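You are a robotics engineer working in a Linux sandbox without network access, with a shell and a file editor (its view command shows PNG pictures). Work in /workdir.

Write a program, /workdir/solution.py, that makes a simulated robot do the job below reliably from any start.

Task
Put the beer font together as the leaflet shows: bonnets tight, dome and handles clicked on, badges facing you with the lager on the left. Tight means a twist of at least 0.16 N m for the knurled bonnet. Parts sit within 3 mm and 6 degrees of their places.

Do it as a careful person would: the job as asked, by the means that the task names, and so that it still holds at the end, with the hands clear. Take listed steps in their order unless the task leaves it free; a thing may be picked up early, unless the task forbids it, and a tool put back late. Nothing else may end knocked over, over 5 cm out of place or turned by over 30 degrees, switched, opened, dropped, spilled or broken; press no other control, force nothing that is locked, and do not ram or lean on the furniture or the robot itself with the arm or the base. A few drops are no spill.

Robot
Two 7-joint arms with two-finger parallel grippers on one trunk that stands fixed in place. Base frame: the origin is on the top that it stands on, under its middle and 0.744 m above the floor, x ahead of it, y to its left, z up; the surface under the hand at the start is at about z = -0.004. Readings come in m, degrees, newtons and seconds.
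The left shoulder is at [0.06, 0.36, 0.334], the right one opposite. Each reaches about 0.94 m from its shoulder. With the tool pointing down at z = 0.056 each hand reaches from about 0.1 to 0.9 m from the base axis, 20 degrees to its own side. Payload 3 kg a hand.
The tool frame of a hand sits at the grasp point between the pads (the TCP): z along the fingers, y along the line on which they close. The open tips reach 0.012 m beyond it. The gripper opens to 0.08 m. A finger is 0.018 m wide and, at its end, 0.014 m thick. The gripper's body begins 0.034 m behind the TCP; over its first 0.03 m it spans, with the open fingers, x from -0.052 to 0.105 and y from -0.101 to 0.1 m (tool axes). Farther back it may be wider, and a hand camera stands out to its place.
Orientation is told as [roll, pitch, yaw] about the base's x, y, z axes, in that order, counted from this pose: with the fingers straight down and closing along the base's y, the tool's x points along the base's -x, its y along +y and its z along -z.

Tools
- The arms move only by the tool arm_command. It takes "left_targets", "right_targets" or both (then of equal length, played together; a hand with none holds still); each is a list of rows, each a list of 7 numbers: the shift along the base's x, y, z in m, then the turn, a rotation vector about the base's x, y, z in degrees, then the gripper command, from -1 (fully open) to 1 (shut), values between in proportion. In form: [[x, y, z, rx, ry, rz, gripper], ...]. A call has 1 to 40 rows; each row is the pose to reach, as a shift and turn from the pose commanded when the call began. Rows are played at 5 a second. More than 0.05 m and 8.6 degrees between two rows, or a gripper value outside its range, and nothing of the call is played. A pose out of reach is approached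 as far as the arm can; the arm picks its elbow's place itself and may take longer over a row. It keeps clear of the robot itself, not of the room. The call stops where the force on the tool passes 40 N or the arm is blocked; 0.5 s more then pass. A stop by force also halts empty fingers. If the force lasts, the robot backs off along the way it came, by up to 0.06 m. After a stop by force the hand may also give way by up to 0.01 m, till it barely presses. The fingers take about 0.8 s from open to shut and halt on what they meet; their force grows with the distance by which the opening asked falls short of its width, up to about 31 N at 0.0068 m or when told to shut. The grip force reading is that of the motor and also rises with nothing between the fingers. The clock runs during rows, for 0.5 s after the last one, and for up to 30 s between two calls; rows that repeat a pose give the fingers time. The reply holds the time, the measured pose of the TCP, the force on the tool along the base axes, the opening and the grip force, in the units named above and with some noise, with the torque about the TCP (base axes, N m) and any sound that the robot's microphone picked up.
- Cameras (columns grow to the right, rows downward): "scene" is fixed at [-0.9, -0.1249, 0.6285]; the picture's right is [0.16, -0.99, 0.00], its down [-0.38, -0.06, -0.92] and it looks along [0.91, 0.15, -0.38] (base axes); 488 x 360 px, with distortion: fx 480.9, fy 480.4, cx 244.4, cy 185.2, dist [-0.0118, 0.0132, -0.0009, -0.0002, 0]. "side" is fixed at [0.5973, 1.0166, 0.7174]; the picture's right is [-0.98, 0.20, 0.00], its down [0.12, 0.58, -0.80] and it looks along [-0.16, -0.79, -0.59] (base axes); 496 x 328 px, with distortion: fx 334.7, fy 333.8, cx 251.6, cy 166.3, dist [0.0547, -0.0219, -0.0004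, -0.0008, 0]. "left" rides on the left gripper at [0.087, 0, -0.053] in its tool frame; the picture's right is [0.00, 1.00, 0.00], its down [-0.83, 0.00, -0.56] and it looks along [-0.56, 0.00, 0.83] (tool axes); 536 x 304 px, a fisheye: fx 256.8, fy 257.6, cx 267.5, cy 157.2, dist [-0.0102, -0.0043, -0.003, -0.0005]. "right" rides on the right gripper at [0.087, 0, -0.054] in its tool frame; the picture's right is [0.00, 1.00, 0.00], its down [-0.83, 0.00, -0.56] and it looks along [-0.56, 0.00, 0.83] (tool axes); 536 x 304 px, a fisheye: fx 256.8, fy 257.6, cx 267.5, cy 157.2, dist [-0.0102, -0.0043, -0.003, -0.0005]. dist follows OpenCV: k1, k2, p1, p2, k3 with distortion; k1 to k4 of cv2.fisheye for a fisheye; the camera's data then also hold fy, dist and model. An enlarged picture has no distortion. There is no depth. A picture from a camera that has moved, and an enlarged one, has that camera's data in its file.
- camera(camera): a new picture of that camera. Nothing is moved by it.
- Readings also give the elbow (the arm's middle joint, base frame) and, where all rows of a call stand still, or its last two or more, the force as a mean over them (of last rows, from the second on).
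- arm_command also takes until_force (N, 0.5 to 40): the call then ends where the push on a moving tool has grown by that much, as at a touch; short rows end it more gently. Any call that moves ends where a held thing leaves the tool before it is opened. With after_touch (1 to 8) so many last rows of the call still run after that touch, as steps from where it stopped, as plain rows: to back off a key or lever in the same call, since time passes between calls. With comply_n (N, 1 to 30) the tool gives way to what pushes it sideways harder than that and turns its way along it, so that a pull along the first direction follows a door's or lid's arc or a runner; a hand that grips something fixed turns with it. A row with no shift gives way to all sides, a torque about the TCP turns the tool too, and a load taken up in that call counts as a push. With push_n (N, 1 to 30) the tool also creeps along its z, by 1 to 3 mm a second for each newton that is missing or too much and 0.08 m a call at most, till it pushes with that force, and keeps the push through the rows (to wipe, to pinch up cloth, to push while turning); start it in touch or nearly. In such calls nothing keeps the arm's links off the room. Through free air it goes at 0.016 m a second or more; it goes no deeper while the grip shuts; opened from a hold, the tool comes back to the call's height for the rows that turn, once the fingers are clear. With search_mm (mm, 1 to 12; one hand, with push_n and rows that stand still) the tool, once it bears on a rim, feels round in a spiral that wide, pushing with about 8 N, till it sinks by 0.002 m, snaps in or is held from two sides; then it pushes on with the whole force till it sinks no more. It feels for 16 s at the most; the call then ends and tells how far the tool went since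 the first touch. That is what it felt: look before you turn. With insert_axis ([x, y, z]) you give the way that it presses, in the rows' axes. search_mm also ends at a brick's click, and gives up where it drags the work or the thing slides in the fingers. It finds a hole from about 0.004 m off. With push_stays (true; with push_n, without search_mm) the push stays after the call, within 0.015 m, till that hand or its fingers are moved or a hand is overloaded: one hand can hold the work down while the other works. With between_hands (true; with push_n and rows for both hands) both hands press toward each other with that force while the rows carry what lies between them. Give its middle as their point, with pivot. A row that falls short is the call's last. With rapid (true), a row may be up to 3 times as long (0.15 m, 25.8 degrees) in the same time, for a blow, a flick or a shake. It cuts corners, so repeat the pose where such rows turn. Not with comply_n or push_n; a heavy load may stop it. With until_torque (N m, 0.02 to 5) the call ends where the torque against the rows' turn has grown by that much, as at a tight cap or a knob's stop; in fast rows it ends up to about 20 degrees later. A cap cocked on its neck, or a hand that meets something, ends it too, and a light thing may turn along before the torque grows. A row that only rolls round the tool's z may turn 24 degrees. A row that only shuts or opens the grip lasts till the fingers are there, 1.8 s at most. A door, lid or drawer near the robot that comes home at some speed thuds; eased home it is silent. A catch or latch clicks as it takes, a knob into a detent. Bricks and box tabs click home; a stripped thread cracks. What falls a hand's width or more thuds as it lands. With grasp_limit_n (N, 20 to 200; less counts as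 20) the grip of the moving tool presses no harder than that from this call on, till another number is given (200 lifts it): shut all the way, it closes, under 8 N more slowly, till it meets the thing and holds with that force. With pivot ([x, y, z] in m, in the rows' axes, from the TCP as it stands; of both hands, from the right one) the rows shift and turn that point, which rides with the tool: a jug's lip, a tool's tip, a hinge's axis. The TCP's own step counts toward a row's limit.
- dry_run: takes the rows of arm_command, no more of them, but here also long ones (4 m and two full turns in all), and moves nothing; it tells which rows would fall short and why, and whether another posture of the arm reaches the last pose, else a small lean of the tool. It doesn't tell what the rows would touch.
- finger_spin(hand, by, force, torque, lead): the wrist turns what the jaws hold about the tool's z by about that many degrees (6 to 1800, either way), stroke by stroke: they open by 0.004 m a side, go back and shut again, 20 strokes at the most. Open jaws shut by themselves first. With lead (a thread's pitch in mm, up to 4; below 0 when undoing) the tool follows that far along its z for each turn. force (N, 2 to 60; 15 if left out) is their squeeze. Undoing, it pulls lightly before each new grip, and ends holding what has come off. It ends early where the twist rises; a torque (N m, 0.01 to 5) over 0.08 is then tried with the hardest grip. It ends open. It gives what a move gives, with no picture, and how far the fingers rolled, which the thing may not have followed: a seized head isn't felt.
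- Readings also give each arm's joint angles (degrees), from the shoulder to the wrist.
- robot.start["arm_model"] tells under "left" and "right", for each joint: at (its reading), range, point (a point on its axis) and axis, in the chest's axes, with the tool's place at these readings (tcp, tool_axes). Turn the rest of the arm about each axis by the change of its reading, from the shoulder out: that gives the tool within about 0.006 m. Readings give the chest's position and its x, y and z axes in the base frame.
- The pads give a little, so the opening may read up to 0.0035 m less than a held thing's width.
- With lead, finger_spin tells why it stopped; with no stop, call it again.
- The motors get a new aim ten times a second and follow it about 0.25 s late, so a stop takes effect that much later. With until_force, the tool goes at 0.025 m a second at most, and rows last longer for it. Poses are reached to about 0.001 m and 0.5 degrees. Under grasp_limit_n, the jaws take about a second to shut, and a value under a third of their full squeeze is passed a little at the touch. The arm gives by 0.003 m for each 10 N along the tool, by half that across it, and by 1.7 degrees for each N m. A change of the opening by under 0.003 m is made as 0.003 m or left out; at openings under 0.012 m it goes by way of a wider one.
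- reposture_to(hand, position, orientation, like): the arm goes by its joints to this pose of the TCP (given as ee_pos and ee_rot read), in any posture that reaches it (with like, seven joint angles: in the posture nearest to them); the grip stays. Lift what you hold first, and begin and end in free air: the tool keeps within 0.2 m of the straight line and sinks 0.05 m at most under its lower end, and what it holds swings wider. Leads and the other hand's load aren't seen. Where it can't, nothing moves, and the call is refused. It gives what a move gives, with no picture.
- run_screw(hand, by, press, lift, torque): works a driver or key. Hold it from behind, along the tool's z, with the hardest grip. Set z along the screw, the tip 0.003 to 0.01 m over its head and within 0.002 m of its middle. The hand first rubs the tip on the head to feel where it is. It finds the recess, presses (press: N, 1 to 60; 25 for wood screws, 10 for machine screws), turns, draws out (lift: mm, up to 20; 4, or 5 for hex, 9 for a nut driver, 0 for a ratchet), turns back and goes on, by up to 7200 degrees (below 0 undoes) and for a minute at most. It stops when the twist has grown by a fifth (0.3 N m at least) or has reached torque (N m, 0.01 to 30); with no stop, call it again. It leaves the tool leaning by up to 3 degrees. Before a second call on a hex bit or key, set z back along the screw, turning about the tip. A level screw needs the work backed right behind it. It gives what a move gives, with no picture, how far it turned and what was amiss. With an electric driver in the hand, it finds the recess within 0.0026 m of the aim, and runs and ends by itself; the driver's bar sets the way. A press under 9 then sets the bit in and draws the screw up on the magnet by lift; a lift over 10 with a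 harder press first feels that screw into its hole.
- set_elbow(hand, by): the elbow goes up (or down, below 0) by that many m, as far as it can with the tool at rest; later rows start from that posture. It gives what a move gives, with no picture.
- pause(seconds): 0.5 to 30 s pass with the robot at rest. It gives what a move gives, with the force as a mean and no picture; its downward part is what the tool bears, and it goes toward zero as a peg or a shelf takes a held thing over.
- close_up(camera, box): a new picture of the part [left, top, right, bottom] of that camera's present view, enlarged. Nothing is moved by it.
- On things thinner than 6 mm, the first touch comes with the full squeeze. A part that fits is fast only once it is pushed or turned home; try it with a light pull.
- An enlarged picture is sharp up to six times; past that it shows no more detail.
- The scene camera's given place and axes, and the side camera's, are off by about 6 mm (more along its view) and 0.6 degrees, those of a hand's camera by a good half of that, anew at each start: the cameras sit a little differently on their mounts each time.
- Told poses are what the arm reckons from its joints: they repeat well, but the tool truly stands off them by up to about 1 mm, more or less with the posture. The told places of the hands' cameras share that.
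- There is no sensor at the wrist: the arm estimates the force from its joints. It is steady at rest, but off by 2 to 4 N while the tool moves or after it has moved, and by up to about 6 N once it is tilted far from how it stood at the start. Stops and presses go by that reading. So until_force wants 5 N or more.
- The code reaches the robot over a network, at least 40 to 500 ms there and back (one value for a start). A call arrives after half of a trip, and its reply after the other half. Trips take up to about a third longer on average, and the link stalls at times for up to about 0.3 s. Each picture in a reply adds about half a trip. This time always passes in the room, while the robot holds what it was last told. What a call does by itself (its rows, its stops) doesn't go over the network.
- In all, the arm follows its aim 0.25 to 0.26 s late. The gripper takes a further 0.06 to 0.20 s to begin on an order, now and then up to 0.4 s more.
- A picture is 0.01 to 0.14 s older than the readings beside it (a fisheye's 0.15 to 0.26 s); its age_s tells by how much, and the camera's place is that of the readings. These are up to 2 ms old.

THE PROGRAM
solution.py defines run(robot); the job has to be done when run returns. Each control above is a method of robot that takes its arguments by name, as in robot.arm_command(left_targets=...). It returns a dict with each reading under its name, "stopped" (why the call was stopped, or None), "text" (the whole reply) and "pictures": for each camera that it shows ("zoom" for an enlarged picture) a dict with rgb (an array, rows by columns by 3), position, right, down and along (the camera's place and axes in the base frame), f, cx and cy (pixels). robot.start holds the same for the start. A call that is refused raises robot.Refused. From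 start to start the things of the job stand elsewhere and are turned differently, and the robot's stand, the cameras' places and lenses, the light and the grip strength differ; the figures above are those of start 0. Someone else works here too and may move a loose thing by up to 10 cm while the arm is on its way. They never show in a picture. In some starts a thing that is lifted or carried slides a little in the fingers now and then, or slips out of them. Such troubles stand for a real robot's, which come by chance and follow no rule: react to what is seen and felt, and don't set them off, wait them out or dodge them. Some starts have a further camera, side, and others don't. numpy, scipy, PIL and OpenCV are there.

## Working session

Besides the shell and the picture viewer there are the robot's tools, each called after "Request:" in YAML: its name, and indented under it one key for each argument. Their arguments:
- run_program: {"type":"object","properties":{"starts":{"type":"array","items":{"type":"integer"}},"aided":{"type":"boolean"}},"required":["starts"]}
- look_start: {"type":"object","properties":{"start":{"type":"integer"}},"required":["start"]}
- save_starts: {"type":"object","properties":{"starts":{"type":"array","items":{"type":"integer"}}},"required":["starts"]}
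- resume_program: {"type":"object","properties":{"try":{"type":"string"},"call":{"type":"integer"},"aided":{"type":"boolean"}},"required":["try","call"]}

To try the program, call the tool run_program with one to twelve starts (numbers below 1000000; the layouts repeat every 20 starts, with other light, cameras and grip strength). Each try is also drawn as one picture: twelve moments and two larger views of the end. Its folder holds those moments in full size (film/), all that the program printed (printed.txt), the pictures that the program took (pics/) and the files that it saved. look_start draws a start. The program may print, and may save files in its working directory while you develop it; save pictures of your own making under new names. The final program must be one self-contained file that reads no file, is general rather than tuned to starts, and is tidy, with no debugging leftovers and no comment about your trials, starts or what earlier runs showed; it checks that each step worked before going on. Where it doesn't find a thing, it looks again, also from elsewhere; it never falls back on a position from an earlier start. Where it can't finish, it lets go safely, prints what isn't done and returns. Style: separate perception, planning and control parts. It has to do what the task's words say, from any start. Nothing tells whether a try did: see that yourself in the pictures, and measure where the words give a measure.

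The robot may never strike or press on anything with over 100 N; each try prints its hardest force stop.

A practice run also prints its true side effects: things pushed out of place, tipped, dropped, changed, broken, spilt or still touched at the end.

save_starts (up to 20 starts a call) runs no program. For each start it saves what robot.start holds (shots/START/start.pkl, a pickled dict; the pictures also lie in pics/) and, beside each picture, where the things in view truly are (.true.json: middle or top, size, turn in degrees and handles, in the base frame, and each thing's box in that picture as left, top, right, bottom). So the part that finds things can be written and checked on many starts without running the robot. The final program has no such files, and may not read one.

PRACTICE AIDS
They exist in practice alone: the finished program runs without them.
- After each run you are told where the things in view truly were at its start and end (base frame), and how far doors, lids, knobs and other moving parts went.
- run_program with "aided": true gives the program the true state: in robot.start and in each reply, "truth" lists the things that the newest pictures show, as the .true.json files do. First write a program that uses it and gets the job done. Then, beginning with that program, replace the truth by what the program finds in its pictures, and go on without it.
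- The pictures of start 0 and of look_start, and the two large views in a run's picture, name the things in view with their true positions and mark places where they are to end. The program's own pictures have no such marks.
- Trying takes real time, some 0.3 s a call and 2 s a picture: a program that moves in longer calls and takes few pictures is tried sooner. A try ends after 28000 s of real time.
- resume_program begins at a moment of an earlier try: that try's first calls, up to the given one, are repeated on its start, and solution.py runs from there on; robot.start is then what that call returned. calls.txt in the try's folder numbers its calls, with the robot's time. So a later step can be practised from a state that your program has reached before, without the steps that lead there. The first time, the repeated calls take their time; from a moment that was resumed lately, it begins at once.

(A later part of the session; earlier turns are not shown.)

View /workdir/runs/039_start7/pics/000_scene.png

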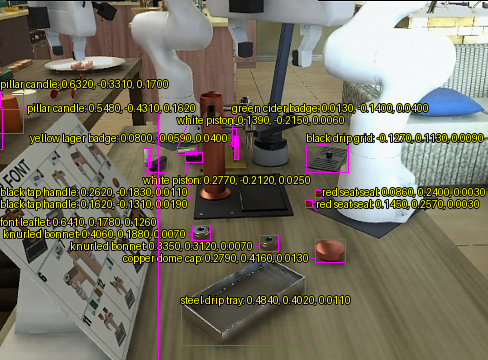

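```bash
cd /workdir && sed -i 's/ATTEMPTS = 14/ATTEMPTS = 20/' src/p_job.py && dev/build.sh dev/dbg.py && cat src/a_head.py src/g_kin.py src/h_space.py
```

```text
"""Assembles the beer font in the order of its leaflet.

The file has five parts: geometry, shapes, perception, planning and control, then the job.
Lengths are in metres and angles in degrees, but for the shapes, which are drawn in millimetres.
"""
import contextlib
import copy
import functools
import itertools
import math
from typing import NamedTuple

import cv2
import numpy as np
from scipy.linalg import block_diag
from scipy.sparse.csgraph import dijkstra
from scipy.spatial.distance import cdist
from scipy.spatial.transform import Rotation

MM = 0.001
UP = np.array([0.0, 0.0, 1.0])
DOWNWARD = np.diag([-1.0, 1, -1, 1])
CHANCE = np.random.default_rng(0)


# ======================================================================================
# Geometry
# ======================================================================================

def shift(x, y=None, z=None):
    """A pure translation, as a 4 x 4 pose."""
    pose = np.eye(4)
    pose[:3, 3] = x if y is None else (x, y, z)
    return pose


def turn(axis, degrees):
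    """A pure rotation about a named or given axis, as a 4 x 4 pose."""
    if isinstance(axis, str):
        axis = np.eye(3)["xyz".index(axis)]
    pose = np.eye(4)
    pose[:3, :3] = cv2.Rodrigues(unit(np.asarray(axis, float)) * math.radians(degrees))[0]
    return pose


def inverse(pose):
    result = np.eye(4)
    result[:3, :3] = pose[:3, :3].T
    result[:3, 3] = -pose[:3, :3].T @ pose[:3, 3]
    return result


def apply(pose, points):
    return np.asarray(points, float) @ pose[:3, :3].T + pose[:3, 3]


def length(vectors):
    return np.linalg.norm(vectors, axis=-1)


def unit(vectors):
    return vectors / np.maximum(length(vectors), 1e-12)[..., None]


def nudged(pose, step):
    """The pose shifted by step[:3] and turned about its own origin by step[3:6] (radians)."""
    result = pose.copy()
    result[:3, :3] = cv2.Rodrigues(np.array(step[3:6], float))[0] @ pose[:3, :3]
    result[:3, 3] += step[:3]
    return result


def difference(start, end):
    """The step for which nudged(start, step) is end."""
    spin = Rotation.from_matrix(end[:3, :3] @ start[:3, :3].T).as_rotvec()
    return np.concatenate([end[:3, 3] - start[:3, 3], spin])


def angle_between(a, b):
    return math.degrees(math.acos(np.clip(unit(a) @ unit(b), -1, 1)))


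def heading(vector):
    return math.degrees(math.atan2(vector[1], vector[0]))


def wrapped(degrees):
    return (degrees + 180) % 360 - 180


def lattice(*axes):
    """Every combination of the given values, one to a row."""
    return np.stack(np.meshgrid(*axes, indexing="ij"), -1).reshape(-1, len(axes)).astype(float)


def span(reach, step):
    """Evenly spaced values from -reach to reach, zero among them."""
    count = int(round(reach / step))
    return np.arange(-count, count + 1) * step


# ======================================================================================
# Planning
# ======================================================================================

# For each link: offset along x, offset along z and twist, and balls (x, y, z, radius) that hold it.
LINKS = [
    ((0, 0, 0), [(0, -75, 0, 57), (0, -30, 0, 60), (0, -25, -60, 58), (0, 0, -120, 60)]),
    ((0, 0, -90), [(0, 0, 30, 60), (0, 0, 75, 57), (0, -60, 25, 58), (0, -120, 0, 60),
                   (0, -170, 0, 58)]),
    ((0, 316, 90), [(0, 0, -100, 58), (20, 10, -55, 55), (82, 60, 0, 54), (82, 20, 0, 54)]),
    ((82.5, 0, 90), [(0, 0, 20, 54), (0, 0, 60, 54), (-82, 100, 0, 58), (-60, 55, 10, 55)]),
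    ((-82.5, 384, -90), [(0, 0, -220, 58), (0, 35, -175, 50), (0, 70, -125, 36), (0, 85, -70, 36),
                         (0, 82, 0, 50), (0, 35, 0, 52)]),
    ((0, 0, 90), [(0, 0, 5, 52), (45, 5, 0, 52), (88, 35, 0, 50), (88, -10, 0, 50)]),
    ((88, 0, 90), [(0, 0, 70, 48)]),
]
JOINT_SIGNS = np.array([1, 1, 1, -1, 1, -1, 1])
JOINT_ZEROS = np.array([0, 0, 0, 0, 0, 180, 45])
JOINT_LEVERS = np.array([0.6, 0.6, 0.5, 0.5, 0.3, 0.3, 0.15])
FLANGE_TO_TOOL = shift(0, 0, 0.207) @ turn("z", 135)
PARKED = np.array([-80.0, -12, 0, 112, 0, 80, 0])


class Kinematics:
    """Postures of one arm, many at a time. The left arm is the mirror image of the right one."""

    def __init__(self, side, start):
        model = start["arm_model"][side]
        self.limits = np.array(model["range"], float).T + [[3], [-3]]
        self.shoulder = np.add(start["chest position"], model["point"][0])
        self.mirror = np.diag([1.0, -SIDES[side], 1, 1])
        self.base = shift(self.shoulder) @ self.mirror
        self.offsets = [turn("x", twist) @ shift(x * MM, 0, z * MM) for (x, z, twist), _ in LINKS]
        self.link_balls = [np.array(balls) * MM for _, balls in LINKS]
        self.radii = np.concatenate(self.link_balls)[:, 3]
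        self.ball_link = np.repeat(np.arange(7), [len(balls) for balls in self.link_balls])

    def frames(self, postures):
        """The pose of each link and, last, that of the tool."""
        angles = np.radians(np.atleast_2d(postures) * JOINT_SIGNS + JOINT_ZEROS)
        frames, spin = [self.base], np.tile(np.eye(4), (len(angles), 1, 1))
        for offset, angle in zip(self.offsets, angles.T):
            spin[:, 0, 0] = spin[:, 1, 1] = np.cos(angle)
            spin[:, 1, 0], spin[:, 0, 1] = np.sin(angle), -np.sin(angle)
            frames.append(frames[-1] @ offset @ spin)
        return np.stack([*frames[1:], frames[-1] @ FLANGE_TO_TOOL @ self.mirror], 1)

    def tool(self, postures):
        return self.frames(postures)[:, -1]

    def balls(self, frames):
        return np.concatenate([carried(frames[:, link], balls[:, :3])
                               for link, balls in enumerate(self.link_balls)], 1)

    def apart(self, one, other):
        """How far any part of the arm above the shoulder is from itself in two postures."""
        balls = self.balls(self.frames([one, other]))[:, self.ball_link >= 2]
        return length(balls[0] - balls[1]).max()

    def solve(self, poses, seeds, rounds=30):
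        """The postures near the seeds that reach the poses, and which of them truly do."""
        postures, solved = np.clip(seeds, *self.limits), np.zeros(len(poses), bool)
        for _ in range(rounds):
            busy = np.flatnonzero(~solved)
            if not len(busy):
                break
            frames = self.frames(postures[busy])
            tool, goal = frames[:, -1], poses[busy]
            spin = Rotation.from_matrix(goal[:, :3, :3] @ tool[:, :3, :3].swapaxes(1, 2))
            error = np.hstack([goal[:, :3, 3] - tool[:, :3, 3], 0.25 * spin.as_rotvec()])
            axes = frames[:, :7, :3, 2] * (JOINT_SIGNS * self.mirror[1, 1])[:, None]
            levers = tool[:, None, :3, 3] - frames[:, :7, :3, 3]
            effect = np.concatenate([np.cross(axes, levers), 0.25 * axes], 2)
            damping = (1e-5 + 0.1 * (error ** 2).sum(1))[:, None, None] * np.eye(6)
            for _ in range(2):
                pull = np.linalg.solve(effect.swapaxes(1, 2) @ effect + damping, error[..., None])
                wanted = postures[busy] + np.degrees(effect @ pull)[..., 0]
                allowed = np.clip(wanted, *self.limits)
                effect[(allowed != wanted) & (allowed == postures[busy])] = 0
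            postures[busy] = allowed
            solved[busy] = length(error) < 3e-4
        return postures, solved

    def seeds(self, poses, lean):
        """Postures that point at the poses, the elbow leaning aside by about that angle."""
        local = np.linalg.inv(self.base) @ poses
        wrist = local[:, :3, 3] - 0.2 * local[:, :3, 2]
        postures = np.tile([-lean, 25 if lean else 0, lean, 135, -lean / 2, 55, 0], (len(poses), 1))
        postures[:, 0] += np.degrees(np.arctan2(wrist[:, 1], wrist[:, 0]))
        rest = self.tool(postures)[:, :3, :3].swapaxes(1, 2) @ poses[:, :3, :3]
        roll = np.degrees(np.arctan2(rest[:, 1, 0] - rest[:, 0, 1], rest[:, 0, 0] + rest[:, 1, 1]))
        middle = self.limits[:, 6].mean()
        postures[:, 6] = middle + wrapped(roll - middle)
        return postures

    def slack(self, postures):
        """How far the joint nearest to its end is from it."""
        return np.minimum(postures - self.limits[0], self.limits[1] - postures).min(-1)


def carried(poses, points):
    """The points as carried by each of the poses."""
    return points @ poses[:, :3, :3].swapaxes(1, 2) + poses[:, None, :3, 3]


class Balls:
    """An obstacle made of balls."""

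    def __init__(self, middles, radii):
        self.middles, self.radii = middles, radii

    def corners(self):
        return np.vstack([self.middles - self.radii[:, None], self.middles + self.radii[:, None]])

    def distance(self, points):
        return (cdist(points, self.middles) - self.radii).min(1)


def finger_points(opening, spacing):
    return Thing("fingers", finger_shape(opening), np.eye(4)).surface(spacing)


def body_points(spacing):
    return Thing("hand", HAND_BODY, np.eye(4)).surface(spacing)


class Space:
    """What one arm must keep clear of, with its fingers so far open and perhaps with a load."""

    AMPLE = 0.04
    FROM_ITSELF = 0.012

    def __init__(self, kinematics, obstacles, table, opening, load=None):
        self.kinematics, self.table = kinematics, table
        self.obstacles = [(o, o.corners().min(0), o.corners().max(0)) for o in obstacles]
        self.pieces = [np.vstack([finger_points(opening, 0.015), body_points(0.03)]),
                       *([load.surface(0.03)] if load else [])]
        self.hand = np.vstack(self.pieces)

    def gap(self, points, radii=0.0, table=True):
        """The least gap of each row of balls to the obstacles and the table, up to AMPLE."""
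        radii = np.broadcast_to(radii, points.shape[1])
        gaps = np.minimum((points[..., 2] - radii).min(1) - self.table, self.AMPLE)
        if not table:
            gaps[gaps > 0.0005] = self.AMPLE
        reach = radii.max() + self.AMPLE
        lows, highs = points.min(1) - reach, points.max(1) + reach
        for obstacle, low, high in self.obstacles:
            rows = np.flatnonzero(((lows < high) & (highs > low)).all(1))
            near = points[rows]
            row, column = np.nonzero(((near > low - reach) & (near < high + reach)).all(2))
            if len(row):
                depth = obstacle.distance(near[row, column]) - radii[column]
                np.minimum.at(gaps, rows[row], depth)
        return gaps

    def tool_gap(self, poses):
        return self.gap(carried(poses, self.hand))

    def tightness(self, ways, points, least, weight, table=True):
        """Grows as points of the tool come near obstacles on each way; inf under the least gap."""
        gaps = np.full(len(ways), self.AMPLE)
        for poses in ways.swapaxes(0, 1):
            rows = np.flatnonzero(gaps > least)
            gaps[rows] = np.minimum(gaps[rows], self.gap(carried(poses[rows], points), 0, table))
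        return np.where(gaps > least, weight / np.maximum(gaps, least) - weight / self.AMPLE, np.inf)

    def arm_gap(self, postures):
        kinematics = self.kinematics
        frames = kinematics.frames(postures)
        balls, radii, link = kinematics.balls(frames), kinematics.radii, kinematics.ball_link
        gaps = self.gap(balls[:, link >= 2], radii[link >= 2] + 0.004)
        outer = np.concatenate([balls[:, link >= 4], carried(frames[:, -1], self.hand)], 1)
        room = np.concatenate([radii[link >= 4], np.zeros(len(self.hand))]) + self.FROM_ITSELF
        for index in np.flatnonzero(link < 2):
            apart = length(outer - balls[:, index, None]) - room - radii[index]
            gaps = np.minimum(gaps, apart.min(1))
        return gaps

    def all_gaps(self, postures):
        """The gaps of the arm, the hand and any load, in a row each."""
        tools = self.kinematics.tool(postures)
        return np.array([self.arm_gap(postures),
                         *(self.gap(carried(tools, piece)) for piece in self.pieces)])

    def reach(self, ways, thorough=False):
        """The best first posture for each way of tool poses, and its cost (inf if there is none).

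        Postures are sought from the usual ones and, to be thorough, from wild guesses as well.
        """
        best, costs = np.zeros((len(ways), 7)), np.full(len(ways), np.inf)
        for leans, good_enough in [((0,), 0), ((35, -35, 75, -75), 0.3), (None, 1.2)][:2 + thorough]:
            rows = np.flatnonzero(costs > good_enough)
            if not len(rows):
                break
            angles = leans or CHANCE.uniform(-140, 140, np.clip(4000 // len(rows), 8, 80))
            seeds = np.vstack([self.kinematics.seeds(ways[rows, 0], lean) for lean in angles])
            if leans is None:
                seeds += CHANCE.normal(0, (15, 40, 15, 15, 70, 30, 70), seeds.shape)
            rows = np.tile(rows, len(angles))
            for row, posture, cost in zip(rows, *self.follow(ways[rows], seeds)):
                if cost < costs[row]:
                    best[row], costs[row] = posture, cost
        return best, costs

    def follow(self, ways, seeds):
        """For each way, the first posture near its seed and the worst awkwardness from there on."""
        postures, costs = np.array([seeds] * ways.shape[1]), np.zeros(len(ways))
        for index, poses in enumerate(ways.swapaxes(0, 1)):
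            rows = np.flatnonzero(np.isfinite(costs))
            before = postures[max(index - 1, 0), rows]
            found, good = self.kinematics.solve(poses[rows], before, 10 if index else 30)
            if index:
                good &= np.abs(found - before).max(1) < 28
            postures[index, rows], costs[rows[~good]] = found, np.inf
            if good.any():
                costs[rows[good]] = np.maximum(costs[rows[good]], self.awkwardness(found[good]))
        return postures[0], costs

    def awkwardness(self, postures):
        """Grows near obstacles and the joints' ends, and with an odd elbow or a straight wrist."""
        gap = self.arm_gap(postures)
        elbow = self.kinematics.frames(postures)[:, 3, 2, 3]
        cost = (1.5 * (1 - gap / self.AMPLE) ** 2
                + np.clip(1 - self.kinematics.slack(postures) / 12, 0, 1) ** 2
                + 3 * np.maximum(0.55 - elbow, 0) + (postures[:, 2] / 150) ** 2
                + np.clip((np.abs(postures[:, 2]) - 75) / 30, 0, 1) ** 2
                + np.clip((postures[:, 0] - 110) / 35, 0, 2) ** 2
                + np.clip((57 - postures[:, 3]) / 30, 0, 2) ** 2
                + np.clip((postures[:, 3] - 140) / 35, 0, 1) ** 2
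                + np.clip((20 - postures[:, 5]) / 35, 0, 2) ** 2)
        return np.where(gap > 0, cost, np.inf)

    def least_gaps(self, postures):
        """The gaps to keep close by these postures: a little less than they have, if that is little."""
        gaps = self.all_gaps(postures)
        return np.minimum(gaps - np.clip(np.abs(gaps) / 2, 0.0005, 0.002), 0.008)

    def passable(self, start, goal, clear):
        """Whether the joints can move straight between two postures, through clear ones only."""
        postures = np.linspace(start, goal, int(length((goal - start) * JOINT_LEVERS) / 0.8) + 3)
        track = self.kinematics.tool(postures)[:, :3, 3]
        return (track[:, 2].min() > track[[0, -1], 2].min() - 0.035
                and length(track - np.linspace(track[0], track[-1], len(track))).max() < 0.16
                and clear(postures[1::6]).all() and clear(postures).all())

    def route(self, start, goal, avoid=()):
        """Postures that lead from start to goal in straight moves of the joints, or None.

        The gaps that it keeps grow from either end.
        """
        kinematics = self.kinematics
        ends = np.array([start, goal])
        end_points, end_gaps = kinematics.tool(ends)[:, :3, 3], self.least_gaps(ends)[:, None]

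        def clear(postures):
            growth = 0.12 * cdist(kinematics.tool(postures)[:, :3, 3], end_points)
            return (self.all_gaps(postures) > np.minimum((end_gaps + growth).min(2), 0.025)).all(0)

        def passable(a, b):
            return (all(np.abs(np.concatenate([a, b]) - move).max() > 3 for move in avoid)
                    and self.passable(a, b, clear))

        if passable(start, goal):
            return [goal]
        nodes, known = ends, {(0, 1): False}
        for spread in (0, 12, 25, 40):
            extra = self.raised(np.linspace(start, goal, 5))
            if spread:
                extra = np.vstack([nodes, extra])
                extra = extra[CHANCE.integers(len(extra), size=90)]
                extra = np.clip(extra + CHANCE.normal(0, spread, extra.shape), *kinematics.limits)
            nodes = np.vstack([nodes, extra[clear(extra)]])
            weights = cdist(nodes * JOINT_LEVERS, nodes * JOINT_LEVERS) + 8
            for _ in range(150):
                for (i, j), good in known.items():
                    if not good:
                        weights[i, j] = weights[j, i] = np.inf
                before = dijkstra(weights, indices=1, return_predecessors=True)[1]
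                if before[0] < 0:
                    break
                chain = [0]
                while chain[-1] != 1:
                    chain.append(before[chain[-1]])
                for pair in zip(chain, chain[1:]):
                    if pair not in known:
                        known[pair] = passable(*nodes[list(pair)])
                    if not known[pair]:
                        break
                else:
                    return list(nodes[chain[1:]])
        return None

    def detour(self, start, goal):
        """A route that threads its way out of one narrow place and into another, or None."""
        way_in = self.way_out(goal)
        way_out = way_in and self.way_out(start)
        between = way_out and self.route(way_out[-1], way_in[-1])
        return between and way_out[1:] + between + way_in[-2::-1]

    def way_out(self, start):
        """Postures that lead from the start into the open air ahead of the robot, or None.

        It gropes in small steps from the places that it has reached, those that have got farthest
        and are least tried first.
        """
        least = self.least_gaps(start[None])

        def clear(postures):
            return (self.all_gaps(postures) > least).all(0)

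        paths, priority = {(): [start]}, {(): -0.5}
        for _ in range(600):
            cells = (sorted(priority, key=priority.get, reverse=True)[:8] * 64)[:64]
            origins = np.array([paths[cell][-1] for cell in cells])
            steps = CHANCE.normal(0, 0.7, origins.shape) * CHANCE.uniform(0.3, 1, (64, 1))
            ends = np.clip(origins + steps / JOINT_LEVERS, *self.kinematics.limits)
            tools, gaps = self.kinematics.tool(ends), self.all_gaps(ends)
            free = (gaps > least).all(0) & clear((origins + ends) / 2)
            for origin, end, tool, gap, good in zip(cells, ends, tools, gaps.min(0), free):
                priority[origin] -= 0.004
                cell = (*np.round(tool[:3, 3] / 0.03), *np.round(2 * tool[:3, 1]), round(gap / 0.01))
                if good and cell not in paths:
                    short = max(0.15 - tool[0, 3], 0) + max(self.table + 0.34 - tool[2, 3], 0)
                    paths[cell], priority[cell] = paths[origin] + [end], 4 * gap - short
                    if not short and gap > 0.03:
                        return self.straightened(paths[cell], clear)
        return None

    def straightened(self, path, clear):
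        """A path without those postures that straight moves can leave out."""
        kept = [0]
        while kept[-1] < len(path) - 1:
            onward = range(min(kept[-1] + 12, len(path) - 1), kept[-1] + 1, -1)
            kept.append(next((index for index in onward
                              if self.passable(path[kept[-1]], path[index], clear)), kept[-1] + 1))
        return [path[index] for index in kept]

    def raised(self, postures):
        """The postures, and others like them with the tool higher or farther from the shoulder."""
        kinematics, found = self.kinematics, [postures[1:-1]]
        tools = kinematics.tool(postures)
        outward = unit((tools[:, :3, 3] - kinematics.shoulder) * [1, 1, 0])
        for rise, out in ((0.06, 0), (0.14, 0), (0.25, 0), (0.36, 0), (0.05, 0.08), (0.3, 0.1),
                          (0.05, -0.08), (0.3, -0.08)):
            poses = tools.copy()
            poses[:, :3, 3] += outward * out
            poses[:, 2, 3] = np.minimum(poses[:, 2, 3] + rise, 0.5)
            solutions, good = kinematics.solve(poses, postures)
            found.append(solutions[good])
        return np.vstack(found)
```

```bash
cd /workdir && cat src/i_plan.py
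```

```text
class Place(NamedTuple):
    """A pose for a part, the height from which it is lowered, and the side that it comes from."""
    pose: np.ndarray
    height: float = 0.03
    away: np.ndarray = 0.04 * UP


class Step(NamedTuple):
    """One step of the leaflet: a part and its seat in the font's drawing.

    Above the height of mouth the part is in free air; below that of snag it has found its way in.
    """
    title: str
    kind: str
    seat: tuple
    mouth: float
    snag: float

    def place(self, font):
        depth = (self.mouth - self.seat[2]) * font.scale * MM
        if is_large(self):
            return Place(font.frame(*self.seat), depth + 0.02, font.pose[:3, :3] @ (-0.04, 0, 0.03))
        return Place(font.frame(*self.seat), depth + 0.03)

    def has_entered(self, font, part):
        """Whether a part has found its way into the seat."""
        foot = font.drawn(part.origin)
        return (length(foot[:2] - self.seat[:2]) < 4 and foot[2] < self.snag + 1
                and angle_between(part.axis, UP) < 20)

    def is_home(self, font, part):
        """Whether a part sits as it should.

        A seal need only be in, for the piston seats it. A piston may lean until its bonnet is on.
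        """
        if self.kind == "seal":
            return self.has_entered(font, part)
        seated = part.at(font.frame(*self.seat))
        proud = 0.0035 if is_large(self) else 0.0022
        aside, lean = (0.0045, 9) if self.kind == "piston" else (0.003, 4)
        return (length((part.ball()[0] - seated.ball()[0])[:2]) < aside
                and (part.corners() - seated.corners())[:, 2].max() < proud
                and angle_between(part.axis, UP) < lean)


class Hold(NamedTuple):
    """The tool's pose on a part, the part's width there, and how much this is to be avoided.

    With a skew, the tool comes askew by that much, and its pads turn the part as they close.
    """
    grip: np.ndarray
    width: float
    cost: float = 0.0
    skew: np.ndarray = np.eye(4)


class Approach(NamedTuple):
    """Tool poses that lead to a grasp or a place, the posture for the first, and the opening."""
    poses: np.ndarray = None
    posture: np.ndarray = None
    opening: float = 0.0
    cost: float = math.inf


class Plan(NamedTuple):
    """How to take a part. With a stopover, it is to be set down there, not on its seat."""
    part: Thing
    arm: "Arm"
    hold: Hold
    approach: Approach
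    stopover: Place = None


FINGER_TIP, WIDEST = 12.0, 0.08
MAKESHIFT = 5.0  # holds that cost this much will do to move a part, but not to fit it


def from_above(floor, tilt, yaw=0, x=0.0, y=0.0, depth=7.0):
    """A grip on an upright part, with the finger tips reaching down to floor (mm)."""
    angle = math.radians(tilt)
    height = floor + (FINGER_TIP - depth) * math.cos(angle) + PAD_HALF * abs(math.sin(angle))
    return (shift(x * MM, y * MM, height * MM) @ turn("z", yaw) @ turn("y", tilt) @ DOWNWARD
            @ shift(0, 0, -depth * MM))


def from_aside(height, bite, tilt):
    """A grip on a lying part, with the finger tips reaching bite (mm) past its axis."""
    angle = math.radians(tilt)
    back = max(PAD_HALF * (abs(math.sin(angle)) + abs(math.cos(angle))) - bite, 0)
    return (shift(math.copysign(back, tilt) * MM, 0, height * MM) @ turn("y", tilt) @ DOWNWARD
            @ shift(0, 0, -PAD_MIDDLE * MM))


def either_way(*values):
    return sorted({sign * value for value in values for sign in (1, -1)})


def slant(tilt):
    """How much a tilt is to be avoided. One below zero also flattens the camera's view."""
    return tilt if tilt > 0 else -2 * tilt


def tray_holds(size):
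    for tilt, way, along in lattice((0, 15, -15, 30, -30, 45), (90, -90), either_way(0, 20, 45, 60)):
        yield Hold(from_above(8.5 * size, tilt, way, 43.7 * size, along * size), 2.7,
                   slant(tilt) / 35 + abs(along) / 60)
    for tilt, way in lattice((0, 15, -15, 30, 45), (0, 180)):
        yield Hold(from_above(6 * size, tilt, way, 0, 85.4 * size), 9.3, 1.2 + slant(tilt) / 40)


def grid_holds():
    for tilt, yaw in lattice((0, 10, -10, 18, -18, 28, 40, 50), range(0, 180, 15)):
        yield Hold(from_above(5.5, tilt, yaw), 16, slant(tilt) / 25)


def badge_holds(size):
    tilts = (0, 15, -15, 30, -30, 45, 60)
    for tilt, yaw, along in lattice(tilts, (90, -90), either_way(0, 13)):
        yield Hold(from_above(58 * size - 20, tilt, yaw, 0, along), 8,
                   slant(tilt) / 50 + abs(along) / 20)
    for tilt, yaw in lattice(tilts, (0, 180)):
        yield Hold(from_above(58 * size - 13, tilt, yaw), 52, 1 + slant(tilt) / 50)
    for tilt, yaw, height in lattice(either_way(*range(45, 136, 15)), (0, 180), (54, 29, 4)):
        yield Hold(turn("z", yaw) @ from_aside(height * size, 4 * size - 1.5, tilt), 52,
                   2 + abs(abs(tilt) - 90) / 60 + MAKESHIFT * (height < 50))
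    for tilt, yaw, way in lattice(either_way(90), (0, 180), (90, -90)):
        yield Hold(shift(0, 0, 29 * size * MM) @ turn("z", yaw) @ turn("x", way)
                   @ from_aside(0, 4 * size - 1.5, tilt), 58, MAKESHIFT + 2.5)


def rod_holds(size, top, reach, middle, bite, width):
    """Holds on a piston or a handle, which may stand or lie."""
    for tilt in (0, 15, -15, 30, -30, 45):
        yield Hold(from_above(top * size - reach, tilt), width, slant(tilt) / 25)
    for tilt, along in lattice(either_way(45, 60, 75, 90, 105), either_way(0, 0.15)):
        yield Hold(from_aside((middle + along * top) * size, bite * size, tilt), width,
                   2 + abs(abs(tilt) - 75) / 100 + 4 * abs(along))
    for tilt, skew, along in lattice(either_way(50, 70, 90, 110, 130), either_way(0, 20, 40),
                                     (0.3, 0.5, 0.75)):
        height, angle = along * top * size, math.radians(abs(skew))
        yield Hold(from_aside(height, 4.5, tilt),
                   (width + 3 + 2 * PAD_HALF * math.sin(angle)) / math.cos(angle),
                   MAKESHIFT + abs(abs(tilt) - 90) / 60 + 2 * angle + abs(along - 0.5),
                   shift(0, 0, height * MM) @ turn("x", skew) @ shift(0, 0, -height * MM))
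    for floor, yaw, aside in lattice((-4, -1, 1), (0, 180), either_way(0, 3, 6)):
        endwise = shift(0, 0, top * size * MM / 2) @ turn("x", 90) @ from_above(floor, 0, yaw, aside)
        yield Hold(endwise, top, MAKESHIFT + 2.5 + floor / 4 + abs(aside) / 10)


def ring_holds(size, floor, width, top):
    """Holds on a seal, a bonnet or the dome. The last ones serve to right it."""
    for tilt in (0, 10, -10, 20, -20, 30):
        yield Hold(from_above(floor * size, tilt), width, (abs(tilt) + slant(tilt)) / 16)
    for tilt in (-30, 40, 50, 60):
        yield Hold(from_above(floor * size - 2, tilt, depth=PAD_MIDDLE), width,
                   MAKESHIFT + abs(tilt) / 50)
    for height, tilts in ((top * size / 2 + 3.5, either_way(45, 60, 75, 90, 110, 130)),
                          (top * size - 14, (-125, -130, -135, -155, 150, 155, 180))):
        for tilt in tilts:
            yield Hold(from_aside(height, width * size / 2 - 1.5, tilt), width, MAKESHIFT + 1.5)


def holds(part):
    """The ways to hold a part, but for those that its symmetry adds."""
    size = part.scale
    drawn = {"tray": tray_holds(size), "grid": grid_holds(),
             "lager badge": badge_holds(size), "cider badge": badge_holds(size),
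             "piston": rod_holds(size, 50, 15, 38, 4.8, 12),
             "handle": rod_holds(size, 72, 24, 44, 8, 24),
             "seal": ring_holds(size, 3.5, 15.4, 9), "bonnet": ring_holds(size, 5, 34, 14.7),
             "dome": ring_holds(size, 9.5, 52, 28)}[part.kind]
    body = body_points(0.02)
    return [hold._replace(width=hold.width * size * MM) for hold in drawn
            if part.distance(apply(part.pose @ hold.grip, body)).min() > 0.002]


def present_hold(arm):
    return Hold(inverse(arm.load.pose), arm.width + 0.0015)


def lean_of(part, step=90):
    """How far a part leans, in whole steps. A badge that leans on its face counts as below zero."""
    lean = step * round(angle_between(part.axis, UP) / step)
    return lean if is_round(part) or part.pose[2, 0] < 0 else -lean


def is_awry(part):
    """Whether a part rests so that it is better righted before it is fitted."""
    return part.axis[2] < (-0.6 if part.kind in ("piston", "handle") else 0.9)


def righting_leans(part):
    """The leans at which to let go of a part that is awry, so that it settles nearer to upright."""
    if is_round(part):
        return (90, 100) if part.axis[2] < -0.6 else (30, 45)
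    return (90, -90) if part.axis[2] < -0.6 else (0,)


def on_level(part, lean):
    """A part as it would touch a bare top, over the origin, if it leant by that much."""
    part = part.at(turn("y", lean))
    return part.at(shift(*-part.ball()[0][:2], -part.surface(0.003)[:, 2].min()) @ part.pose)


def tool_poses(part, hold):
    """The tool's poses for a hold, one for each turn that leaves the part as it is."""
    if is_round(part):
        step = 5 if is_lying(part) else 10
    else:
        step = 360 if is_badge(part) else 180
    turns = np.array([turn("z", yaw) for yaw in range(0, 360, step)])
    return part.pose @ turns @ hold.skew @ hold.grip


def clears_table(part, hold):
    """Whether a hold leaves the hand above a bare top on which the part rests."""
    hand = np.vstack([finger_points(hold.width, 0.1), body_points(0.3)])
    return carried(tool_poses(part, hold), hand)[..., 2].min(1).max() > 0.001


def off_the_feet(part):
    """A small shift that takes a part away from the foot of an arm, if it lies against one."""
    away = ((part.surface(0.005)[:, None] - FEET * MM) * [1, 1, 0]).reshape(-1, 3)
    nearest = away[length(away).argmin()]
    return unit(nearest) * np.clip(0.105 - length(nearest), 0, 0.012)


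def way_to_grasp(grasp, part, aside, short):
    """Two poses to look from, the grasp, and two that lead out."""
    far, near, rise, back = (0.046, 0.03, 0.006, 0.03) if short else (0.086, 0.036, 0.035, 0.04)
    lifted = shift(aside + max(rise, 0.02 * is_badge(part)) * UP) @ grasp
    return np.array([grasp @ shift(0, 0, -far), grasp @ shift(0, 0, -near), grasp, lifted,
                     lifted @ shift(0, 0, -back)])


def way_to_place(seated, place, short):
    """Two poses to look from, the one at the place, and two that lead out."""
    above, clear = shift(0, 0, place.height) @ seated, seated @ shift(0, 0, -0.035)
    away = shift(place.away * (0.2 if short else 1))
    aside = shift(0, 0.03 * (seated[2, 2] > -0.6), 0)  # a level hand's load hides the place
    return np.array([away @ above @ aside, above, seated, clear, away @ clear])


class Planner:
    """Chooses arms, holds and ways that keep clear of the scene."""

    SPARE_OPENINGS = ((0.014, 0), (0.008, 0.5), (0.004, 1.5))

    def __init__(self, scene, arms):
        self.scene, self.arms = scene, arms
        self.failures, self.failed_holds = [], []
        self.berth = Thing("berth", berth_shape(), np.eye(4))

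    def obstacles(self, without=None):
        return [*self.scene.things(without), self.berth]

    def space(self, arm, load=None, without=None):
        """The room for an arm. The table lies no higher than a part that is left out of it."""
        others = [other.obstacle() for other in self.arms if other is not arm]
        lowest = without.surface(0.005)[:, 2].min() if without in self.scene.things() else math.inf
        table = np.clip(lowest, self.scene.table - 0.003, self.scene.table)
        return Space(arm.kinematics, self.obstacles(without) + others, table, arm.width, load)

    def shun(self, arm, approach):
        """Makes approaches like one that has failed less welcome."""
        self.failures.append((arm, approach.poses[2]))

    def holds_on(self, part):
        """The holds on a part, the best first. Those like one that has failed cost more."""
        def doubt(hold):
            return sum(length(difference(failed.grip, hold.grip) * np.repeat([1, 0.03], 3)) < 0.005
                       for kind, failed in self.failed_holds if kind == part.kind)

        return sorted((hold._replace(cost=hold.cost + 0.6 * doubt(hold)) for hold in holds(part)),
                      key=lambda hold: hold.cost)

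    def misgivings(self, arm, tools):
        return sum(2.5 * (length(tools[:, :3, 3] - pose[:3, 3]) < 0.03)
                   * np.exp(-((tools - pose)[:, :3, :3] ** 2).sum((1, 2)) / 0.3)
                   for failed, pose in self.failures if failed is arm)

    def approaches(self, arm, part, grips, way, thorough, without):
        """For each hold on a part, the easiest approach that follows the way."""
        best = [Approach()] * len(grips)
        if not grips:
            return best
        tools = np.array([tool_poses(part, hold) for hold in grips])
        widths = np.array([hold.width for hold in grips])
        space = self.space(arm, without=without)
        owners, turns = np.nonzero((tools[..., 2, 2] < 0.3) & (np.abs(tools[..., 2, 1]) < 0.55))
        tools = tools[owners, turns]
        free = space.gap(carried(tools, body_points(0.03))) > 0.003
        tools, owners = tools[free], owners[free]
        for short, dislike in ((False, 0), (True, 1.2)):
            rows = np.flatnonzero([best[owner].cost > dislike + 1.5 for owner in owners])
            ways = np.reshape([way(tool, short=short) for tool in tools[rows]], (-1, 5, 4, 4))
            openings, costs = self.ease_of_hand(arm, space, ways, widths[owners[rows]], part)
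            rows, ways, openings, costs = (values[np.isfinite(costs)]
                                           for values in (rows, ways, openings, costs))
            postures, strain = space.reach(ways, thorough)
            costs += strain + dislike
            for owner, *approach in zip(owners[rows], ways, postures, openings,
                                        costs + costs ** 2 / 5):
                best[owner] = min(best[owner], Approach(*approach), key=lambda one: one.cost)
        return best

    def ease_of_hand(self, arm, space, ways, widths, part):
        """For each way: the best opening, and a cost for little room and for a blocked view."""
        openings, costs = np.zeros(len(ways)), np.full(len(ways), np.inf)
        for width, (spare, dislike) in itertools.product(set(widths), self.SPARE_OPENINGS):
            rows = np.flatnonzero((widths == width) & (costs > dislike) & (width + spare <= WIDEST))
            found = dislike + space.tightness(ways[rows][:, (2, 1, 3)],
                                              finger_points(width + spare, 0.005), 0.0008, 0.002,
                                              table=False)
            openings[rows[found < costs[rows]]] = width + spare
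            costs[rows] = np.minimum(costs[rows], found)
        rows = np.isfinite(costs)
        eyes = (ways[rows, 1] @ arm.camera.mount)[:, :3, 3]
        sight = np.linspace(eyes, part.ball()[0], 24, axis=1)[:, :-5]
        costs[rows] += (space.tightness(ways[rows], body_points(0.014), 0.003, 0.01)
                        + 1.5 * (space.gap(sight, table=False) < 0.002)
                        + self.misgivings(arm, ways[rows, 2]))
        return openings, costs

    def to_grasp(self, arm, part, grips, thorough=False, pose=None):
        there = part if pose is None else part.at(pose)
        way = functools.partial(way_to_grasp, part=there, aside=off_the_feet(there))
        return self.approaches(arm, there, grips, way, thorough, part)

    def to_place(self, arm, part, grips, place, thorough=False):
        return self.approaches(arm, part.at(place.pose), grips,
                               functools.partial(way_to_place, place=place), thorough, part)

    def to_fit(self, parts, place, thorough):
        """The cost and plan of the easiest way to take one of the parts straight to a place."""
        lowest, plan = math.inf, None
        every = [hold for hold in self.holds_on(parts[0]) if hold.cost < MAKESHIFT]
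        for first, last in ((0, 1), (1, 6), (6, 36), (36, None)):
            for arm, part in itertools.product(self.arms, parts):
                grips = [hold for hold in every[first:last] if hold.cost + 0.3 < lowest]
                pairs = [(hold, grasp) for hold, grasp
                         in zip(grips, self.to_grasp(arm, part, grips, thorough))
                         if hold.cost + grasp.cost < lowest]
                seats = self.to_place(arm, part, [hold for hold, _ in pairs], place, thorough)
                for (hold, grasp), seat in zip(pairs, seats):
                    cost = hold.cost + grasp.cost + seat.cost + 0.4 * arm.parked
                    if cost < lowest:
                        lowest, plan = cost, Plan(part, arm, hold, grasp)
        return lowest, plan

    def to_regrasp(self, part):
        """The easiest plan to take hold of a part where it sits, from above if that can be."""
        every, plan = [hold for hold in self.holds_on(part) if hold.cost < MAKESHIFT], None
        for grips, thorough in ((every[:12], False), (every, True)):
            plans = [Plan(part, arm, hold, approach) for arm in self.arms
                     for hold, approach in zip(grips, self.to_grasp(arm, part, grips, thorough))]
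            plan = min(plans, key=lambda plan: (3 * plan.hold.cost + plan.approach.cost
                                                + 0.4 * plan.arm.parked))
            if plan.approach.cost < math.inf:
                break
        return plan

    def free_spots(self, part, lean, seat):
        """Poses for the part on the open table, the roomiest and nearest first."""
        scene, level, found, chosen = self.scene, on_level(part, lean), [], []
        obstacles = [*self.obstacles(part), part.at(seat.pose)]
        spots = scene.within(lattice(np.arange(0.1, 0.66, 0.03), span(0.54, 0.03), [scene.table]))
        for yaw in range(0, 360 if lean else 1 if is_round(level) else 180, 30):
            turned = level.at(turn("z", yaw) @ level.pose)
            points = (spots[:, None] + turned.surface(0.03)).reshape(-1, 3)
            room = np.min([other.distance(points).reshape(len(spots), -1).min(1)
                           for other in obstacles], 0)
            costs = 0.02 / np.clip(room, 0.001, 0.08) + length(spots - part.origin)
            found += [(costs[index], shift(spots[index]) @ turned.pose)
                      for index in np.flatnonzero(room > 0.018)]
        for _, pose in sorted(found, key=lambda pair: pair[0]):
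            if all(length(difference(pose, other) * np.repeat([1, 0.1], 3)) > 0.08
                   for other in chosen):
                chosen.append(pose)
                yield pose

    def best_holds(self, part, grips, find):
        """For each arm, its few best holds, each with its cost and approach."""
        return {arm: sorted(((hold.cost + approach.cost, hold, approach) for hold, approach
                             in zip(grips, find(arm, part, grips, thorough=True))
                             if approach.cost < math.inf), key=lambda entry: entry[0])[:3]
                for arm in self.arms}

    def level_holds(self, part, *leans):
        """The holds that clear a bare top on which the part leans in each of these ways."""
        levels = [on_level(part, lean) for lean in leans]
        return [hold for hold in self.holds_on(part)
                if all(clears_table(level, hold) for level in levels)]

    def cost_onward(self, part, pose, sequels):
        """The least cost of taking a part from a pose, given each arm's holds and their costs."""
        costs = [math.inf]
        for arm, entries in sequels.items():
            grasps = self.to_grasp(arm, part, [entry[1] for entry in entries], pose=pose)
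            costs += [entry[0] + grasp.cost for entry, grasp in zip(entries, grasps)]
        return min(costs)

    def to_move(self, part, lean, seat, sequels=None):
        """The cost and plan of the easiest way to set a part down elsewhere, leaning so much.

        With sequels, one of those holds has to be possible there.
        """
        takes = self.best_holds(part, self.level_holds(part, lean), self.to_grasp)
        lowest, plan, usable = math.inf, None, 0
        for pose in itertools.islice(self.free_spots(part, lean, seat), 60 * any(takes.values())):
            onward = self.cost_onward(part, pose, sequels) if sequels else MAKESHIFT
            for arm, entries in takes.items():
                entries = [entry for entry in entries if entry[0] + onward < lowest]
                downs = self.to_place(arm, part, [Hold(*e[1][:2]) for e in entries], Place(pose))
                for (cost, hold, grasp), down in zip(entries, downs):
                    if cost + down.cost + onward < lowest - 0.2:
                        lowest = cost + down.cost + onward
                        plan = Plan(part, arm, hold, grasp, Place(pose))
            usable += plan is not None
            if usable > 10:
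                break
        return lowest + 1.5, plan

    def shifts(self, part, seat):
        """Moves that let a part be fitted next, that right it, or that let it be righted next."""
        lean = lean_of(part)
        grips = [hold for hold in self.level_holds(part, lean) if hold.cost < MAKESHIFT]
        seats = self.best_holds(part, grips, functools.partial(self.to_place, place=seat))
        yield self.to_move(part, lean, seat, seats)
        if is_awry(part):
            for righted in righting_leans(part):
                yield self.to_move(part, righted, seat)
            entries = [(hold.cost, hold) for hold in self.level_holds(part, lean, righted)[:8]]
            yield self.to_move(part, lean, seat, dict.fromkeys(self.arms, entries))

    def to_shift(self, part, seat):
        """The cost and plan of the easiest way to set a part down where it can be taken well."""
        return next((move for move in self.shifts(part, seat) if move[1]), (math.inf, None))

    def choose(self, parts, step):
        """The plan for the next move toward a step, or None."""
        seat = step.place(self.scene.font)
        cost, plan = self.to_fit(parts, seat, False)
        if cost > 4:
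            cost, plan = self.to_fit(parts, seat, True)
        for part in parts:
            if cost > 5.5:
                cost, plan = min((cost, plan), self.to_shift(part, seat), key=lambda pair: pair[0])
        return plan

    def adjusted(self, plan, seen):
        """A plan's approach, moved to where its part is now seen; None if that won't do."""
        approach, tools = plan.approach, tool_poses(seen, plan.hold)
        steps = np.array([difference(approach.poses[2], tool) for tool in tools])
        changes = length(steps * np.repeat([1, 0.03], 3))
        ways = tools[:, None] @ inverse(approach.poses[2]) @ approach.poses
        near = np.flatnonzero(changes < 0.02)
        space = self.space(plan.arm, without=seen)
        openings, costs = self.ease_of_hand(plan.arm, space, ways[near],
                                            np.full(len(near), plan.hold.width), seen)
        costs += 100 * changes[near] + space.follow(ways[near][:, 1:],
                                                    np.tile(plan.arm.posture, (len(near), 1)))[1]
        if np.isfinite(costs).any():
            return approach._replace(poses=ways[near[costs.argmin()]],
                                     opening=openings[costs.argmin()])
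        return approach._replace(poses=ways[changes.argmin()]) if changes.min() < 0.003 else None

    def to_release(self, arm, place, thorough=True):
        """The approach for an arm's load to a place; if there is no room, to just above that."""
        for rise in (0, 0.002, 0.005):
            approach = self.to_place(arm, arm.load, [present_hold(arm)],
                                     place._replace(pose=shift(rise * UP) @ place.pose), thorough)[0]
            if approach.cost < math.inf:
                break
        return approach

    def allows(self, arm, poses):
        """Whether an arm, as it stands, can go through these poses with its hand's body clear."""
        space, way = self.space(arm), np.array([poses])
        return (space.tightness(way, body_points(0.014), 0.001, 0)
                + space.follow(way, arm.posture[None])[1])[0] < math.inf

    def to_set_down(self, arm, wanted, seat):
        """The place and approach for an arm's load: the wanted place, or else any that is free."""
        part = arm.load.at(wanted.pose)
        others = map(Place, itertools.islice(self.free_spots(part, lean_of(part, 30), seat), 60))
        for place in itertools.chain([wanted], others):
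            approach = self.to_release(arm, place, place is wanted)
            if approach.cost < math.inf:
                break
        return place, approach

    def to_view(self, arm, target, distance, direction=UP):
        """A posture from which the arm's camera sees a point from about that direction."""
        slants = [(0, 0), *lattice((15, 30, 45), range(0, 360, 45))]
        poses, dislikes = [], []
        for (slant, bearing), yaw, pitch in itertools.product(slants, range(0, 360, 30), (0, 25)):
            outward = (turn("z", bearing) @ turn("y", slant))[:3, 2]
            pose = turn("z", yaw) @ turn("y", pitch) @ DOWNWARD
            camera = pose @ arm.camera.mount
            off_axis = angle_between(-outward, camera[:3, :3] @ (0, -0.15, 1))
            if off_axis < 14:
                poses.append(shift(target + distance * outward - camera[:3, 3]) @ pose)
                dislikes.append(angle_between(outward, direction) / 20 + off_axis / 40)
        space, poses = self.space(arm), np.array(poses)
        free = space.tool_gap(poses) > 0.02
        postures, costs = space.reach(poses[free, None])
        costs += np.array(dislikes)[free]
        return postures[costs.argmin()] if np.isfinite(costs).any() else None

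    def to_survey(self, arm):
        """Postures from which the arm's camera overlooks its half of the table."""
        sign, poses = SIDES[arm.side], []
        for x, y, yaw in ((0.38, 0.48, 10), (0.5, 0.22, -15), (0.36, 0.04, -50), (0.17, 0.12, -65)):
            pose = turn("z", yaw * sign) @ turn("y", 25) @ DOWNWARD
            poses.append(shift((x, y * sign, 0.53) - (pose @ arm.camera.mount)[:3, 3]) @ pose)
        postures, costs = self.space(arm).reach(np.array(poses)[:, None])
        return postures[np.isfinite(costs)]


class UnknownScene:
    """Stands in for the scene until it has been seen: nothing on the table is this tall."""

    table = 0.29

    @staticmethod
    def things(without=None):
        return [Thing("stand", stand_shape(), np.eye(4))]
```

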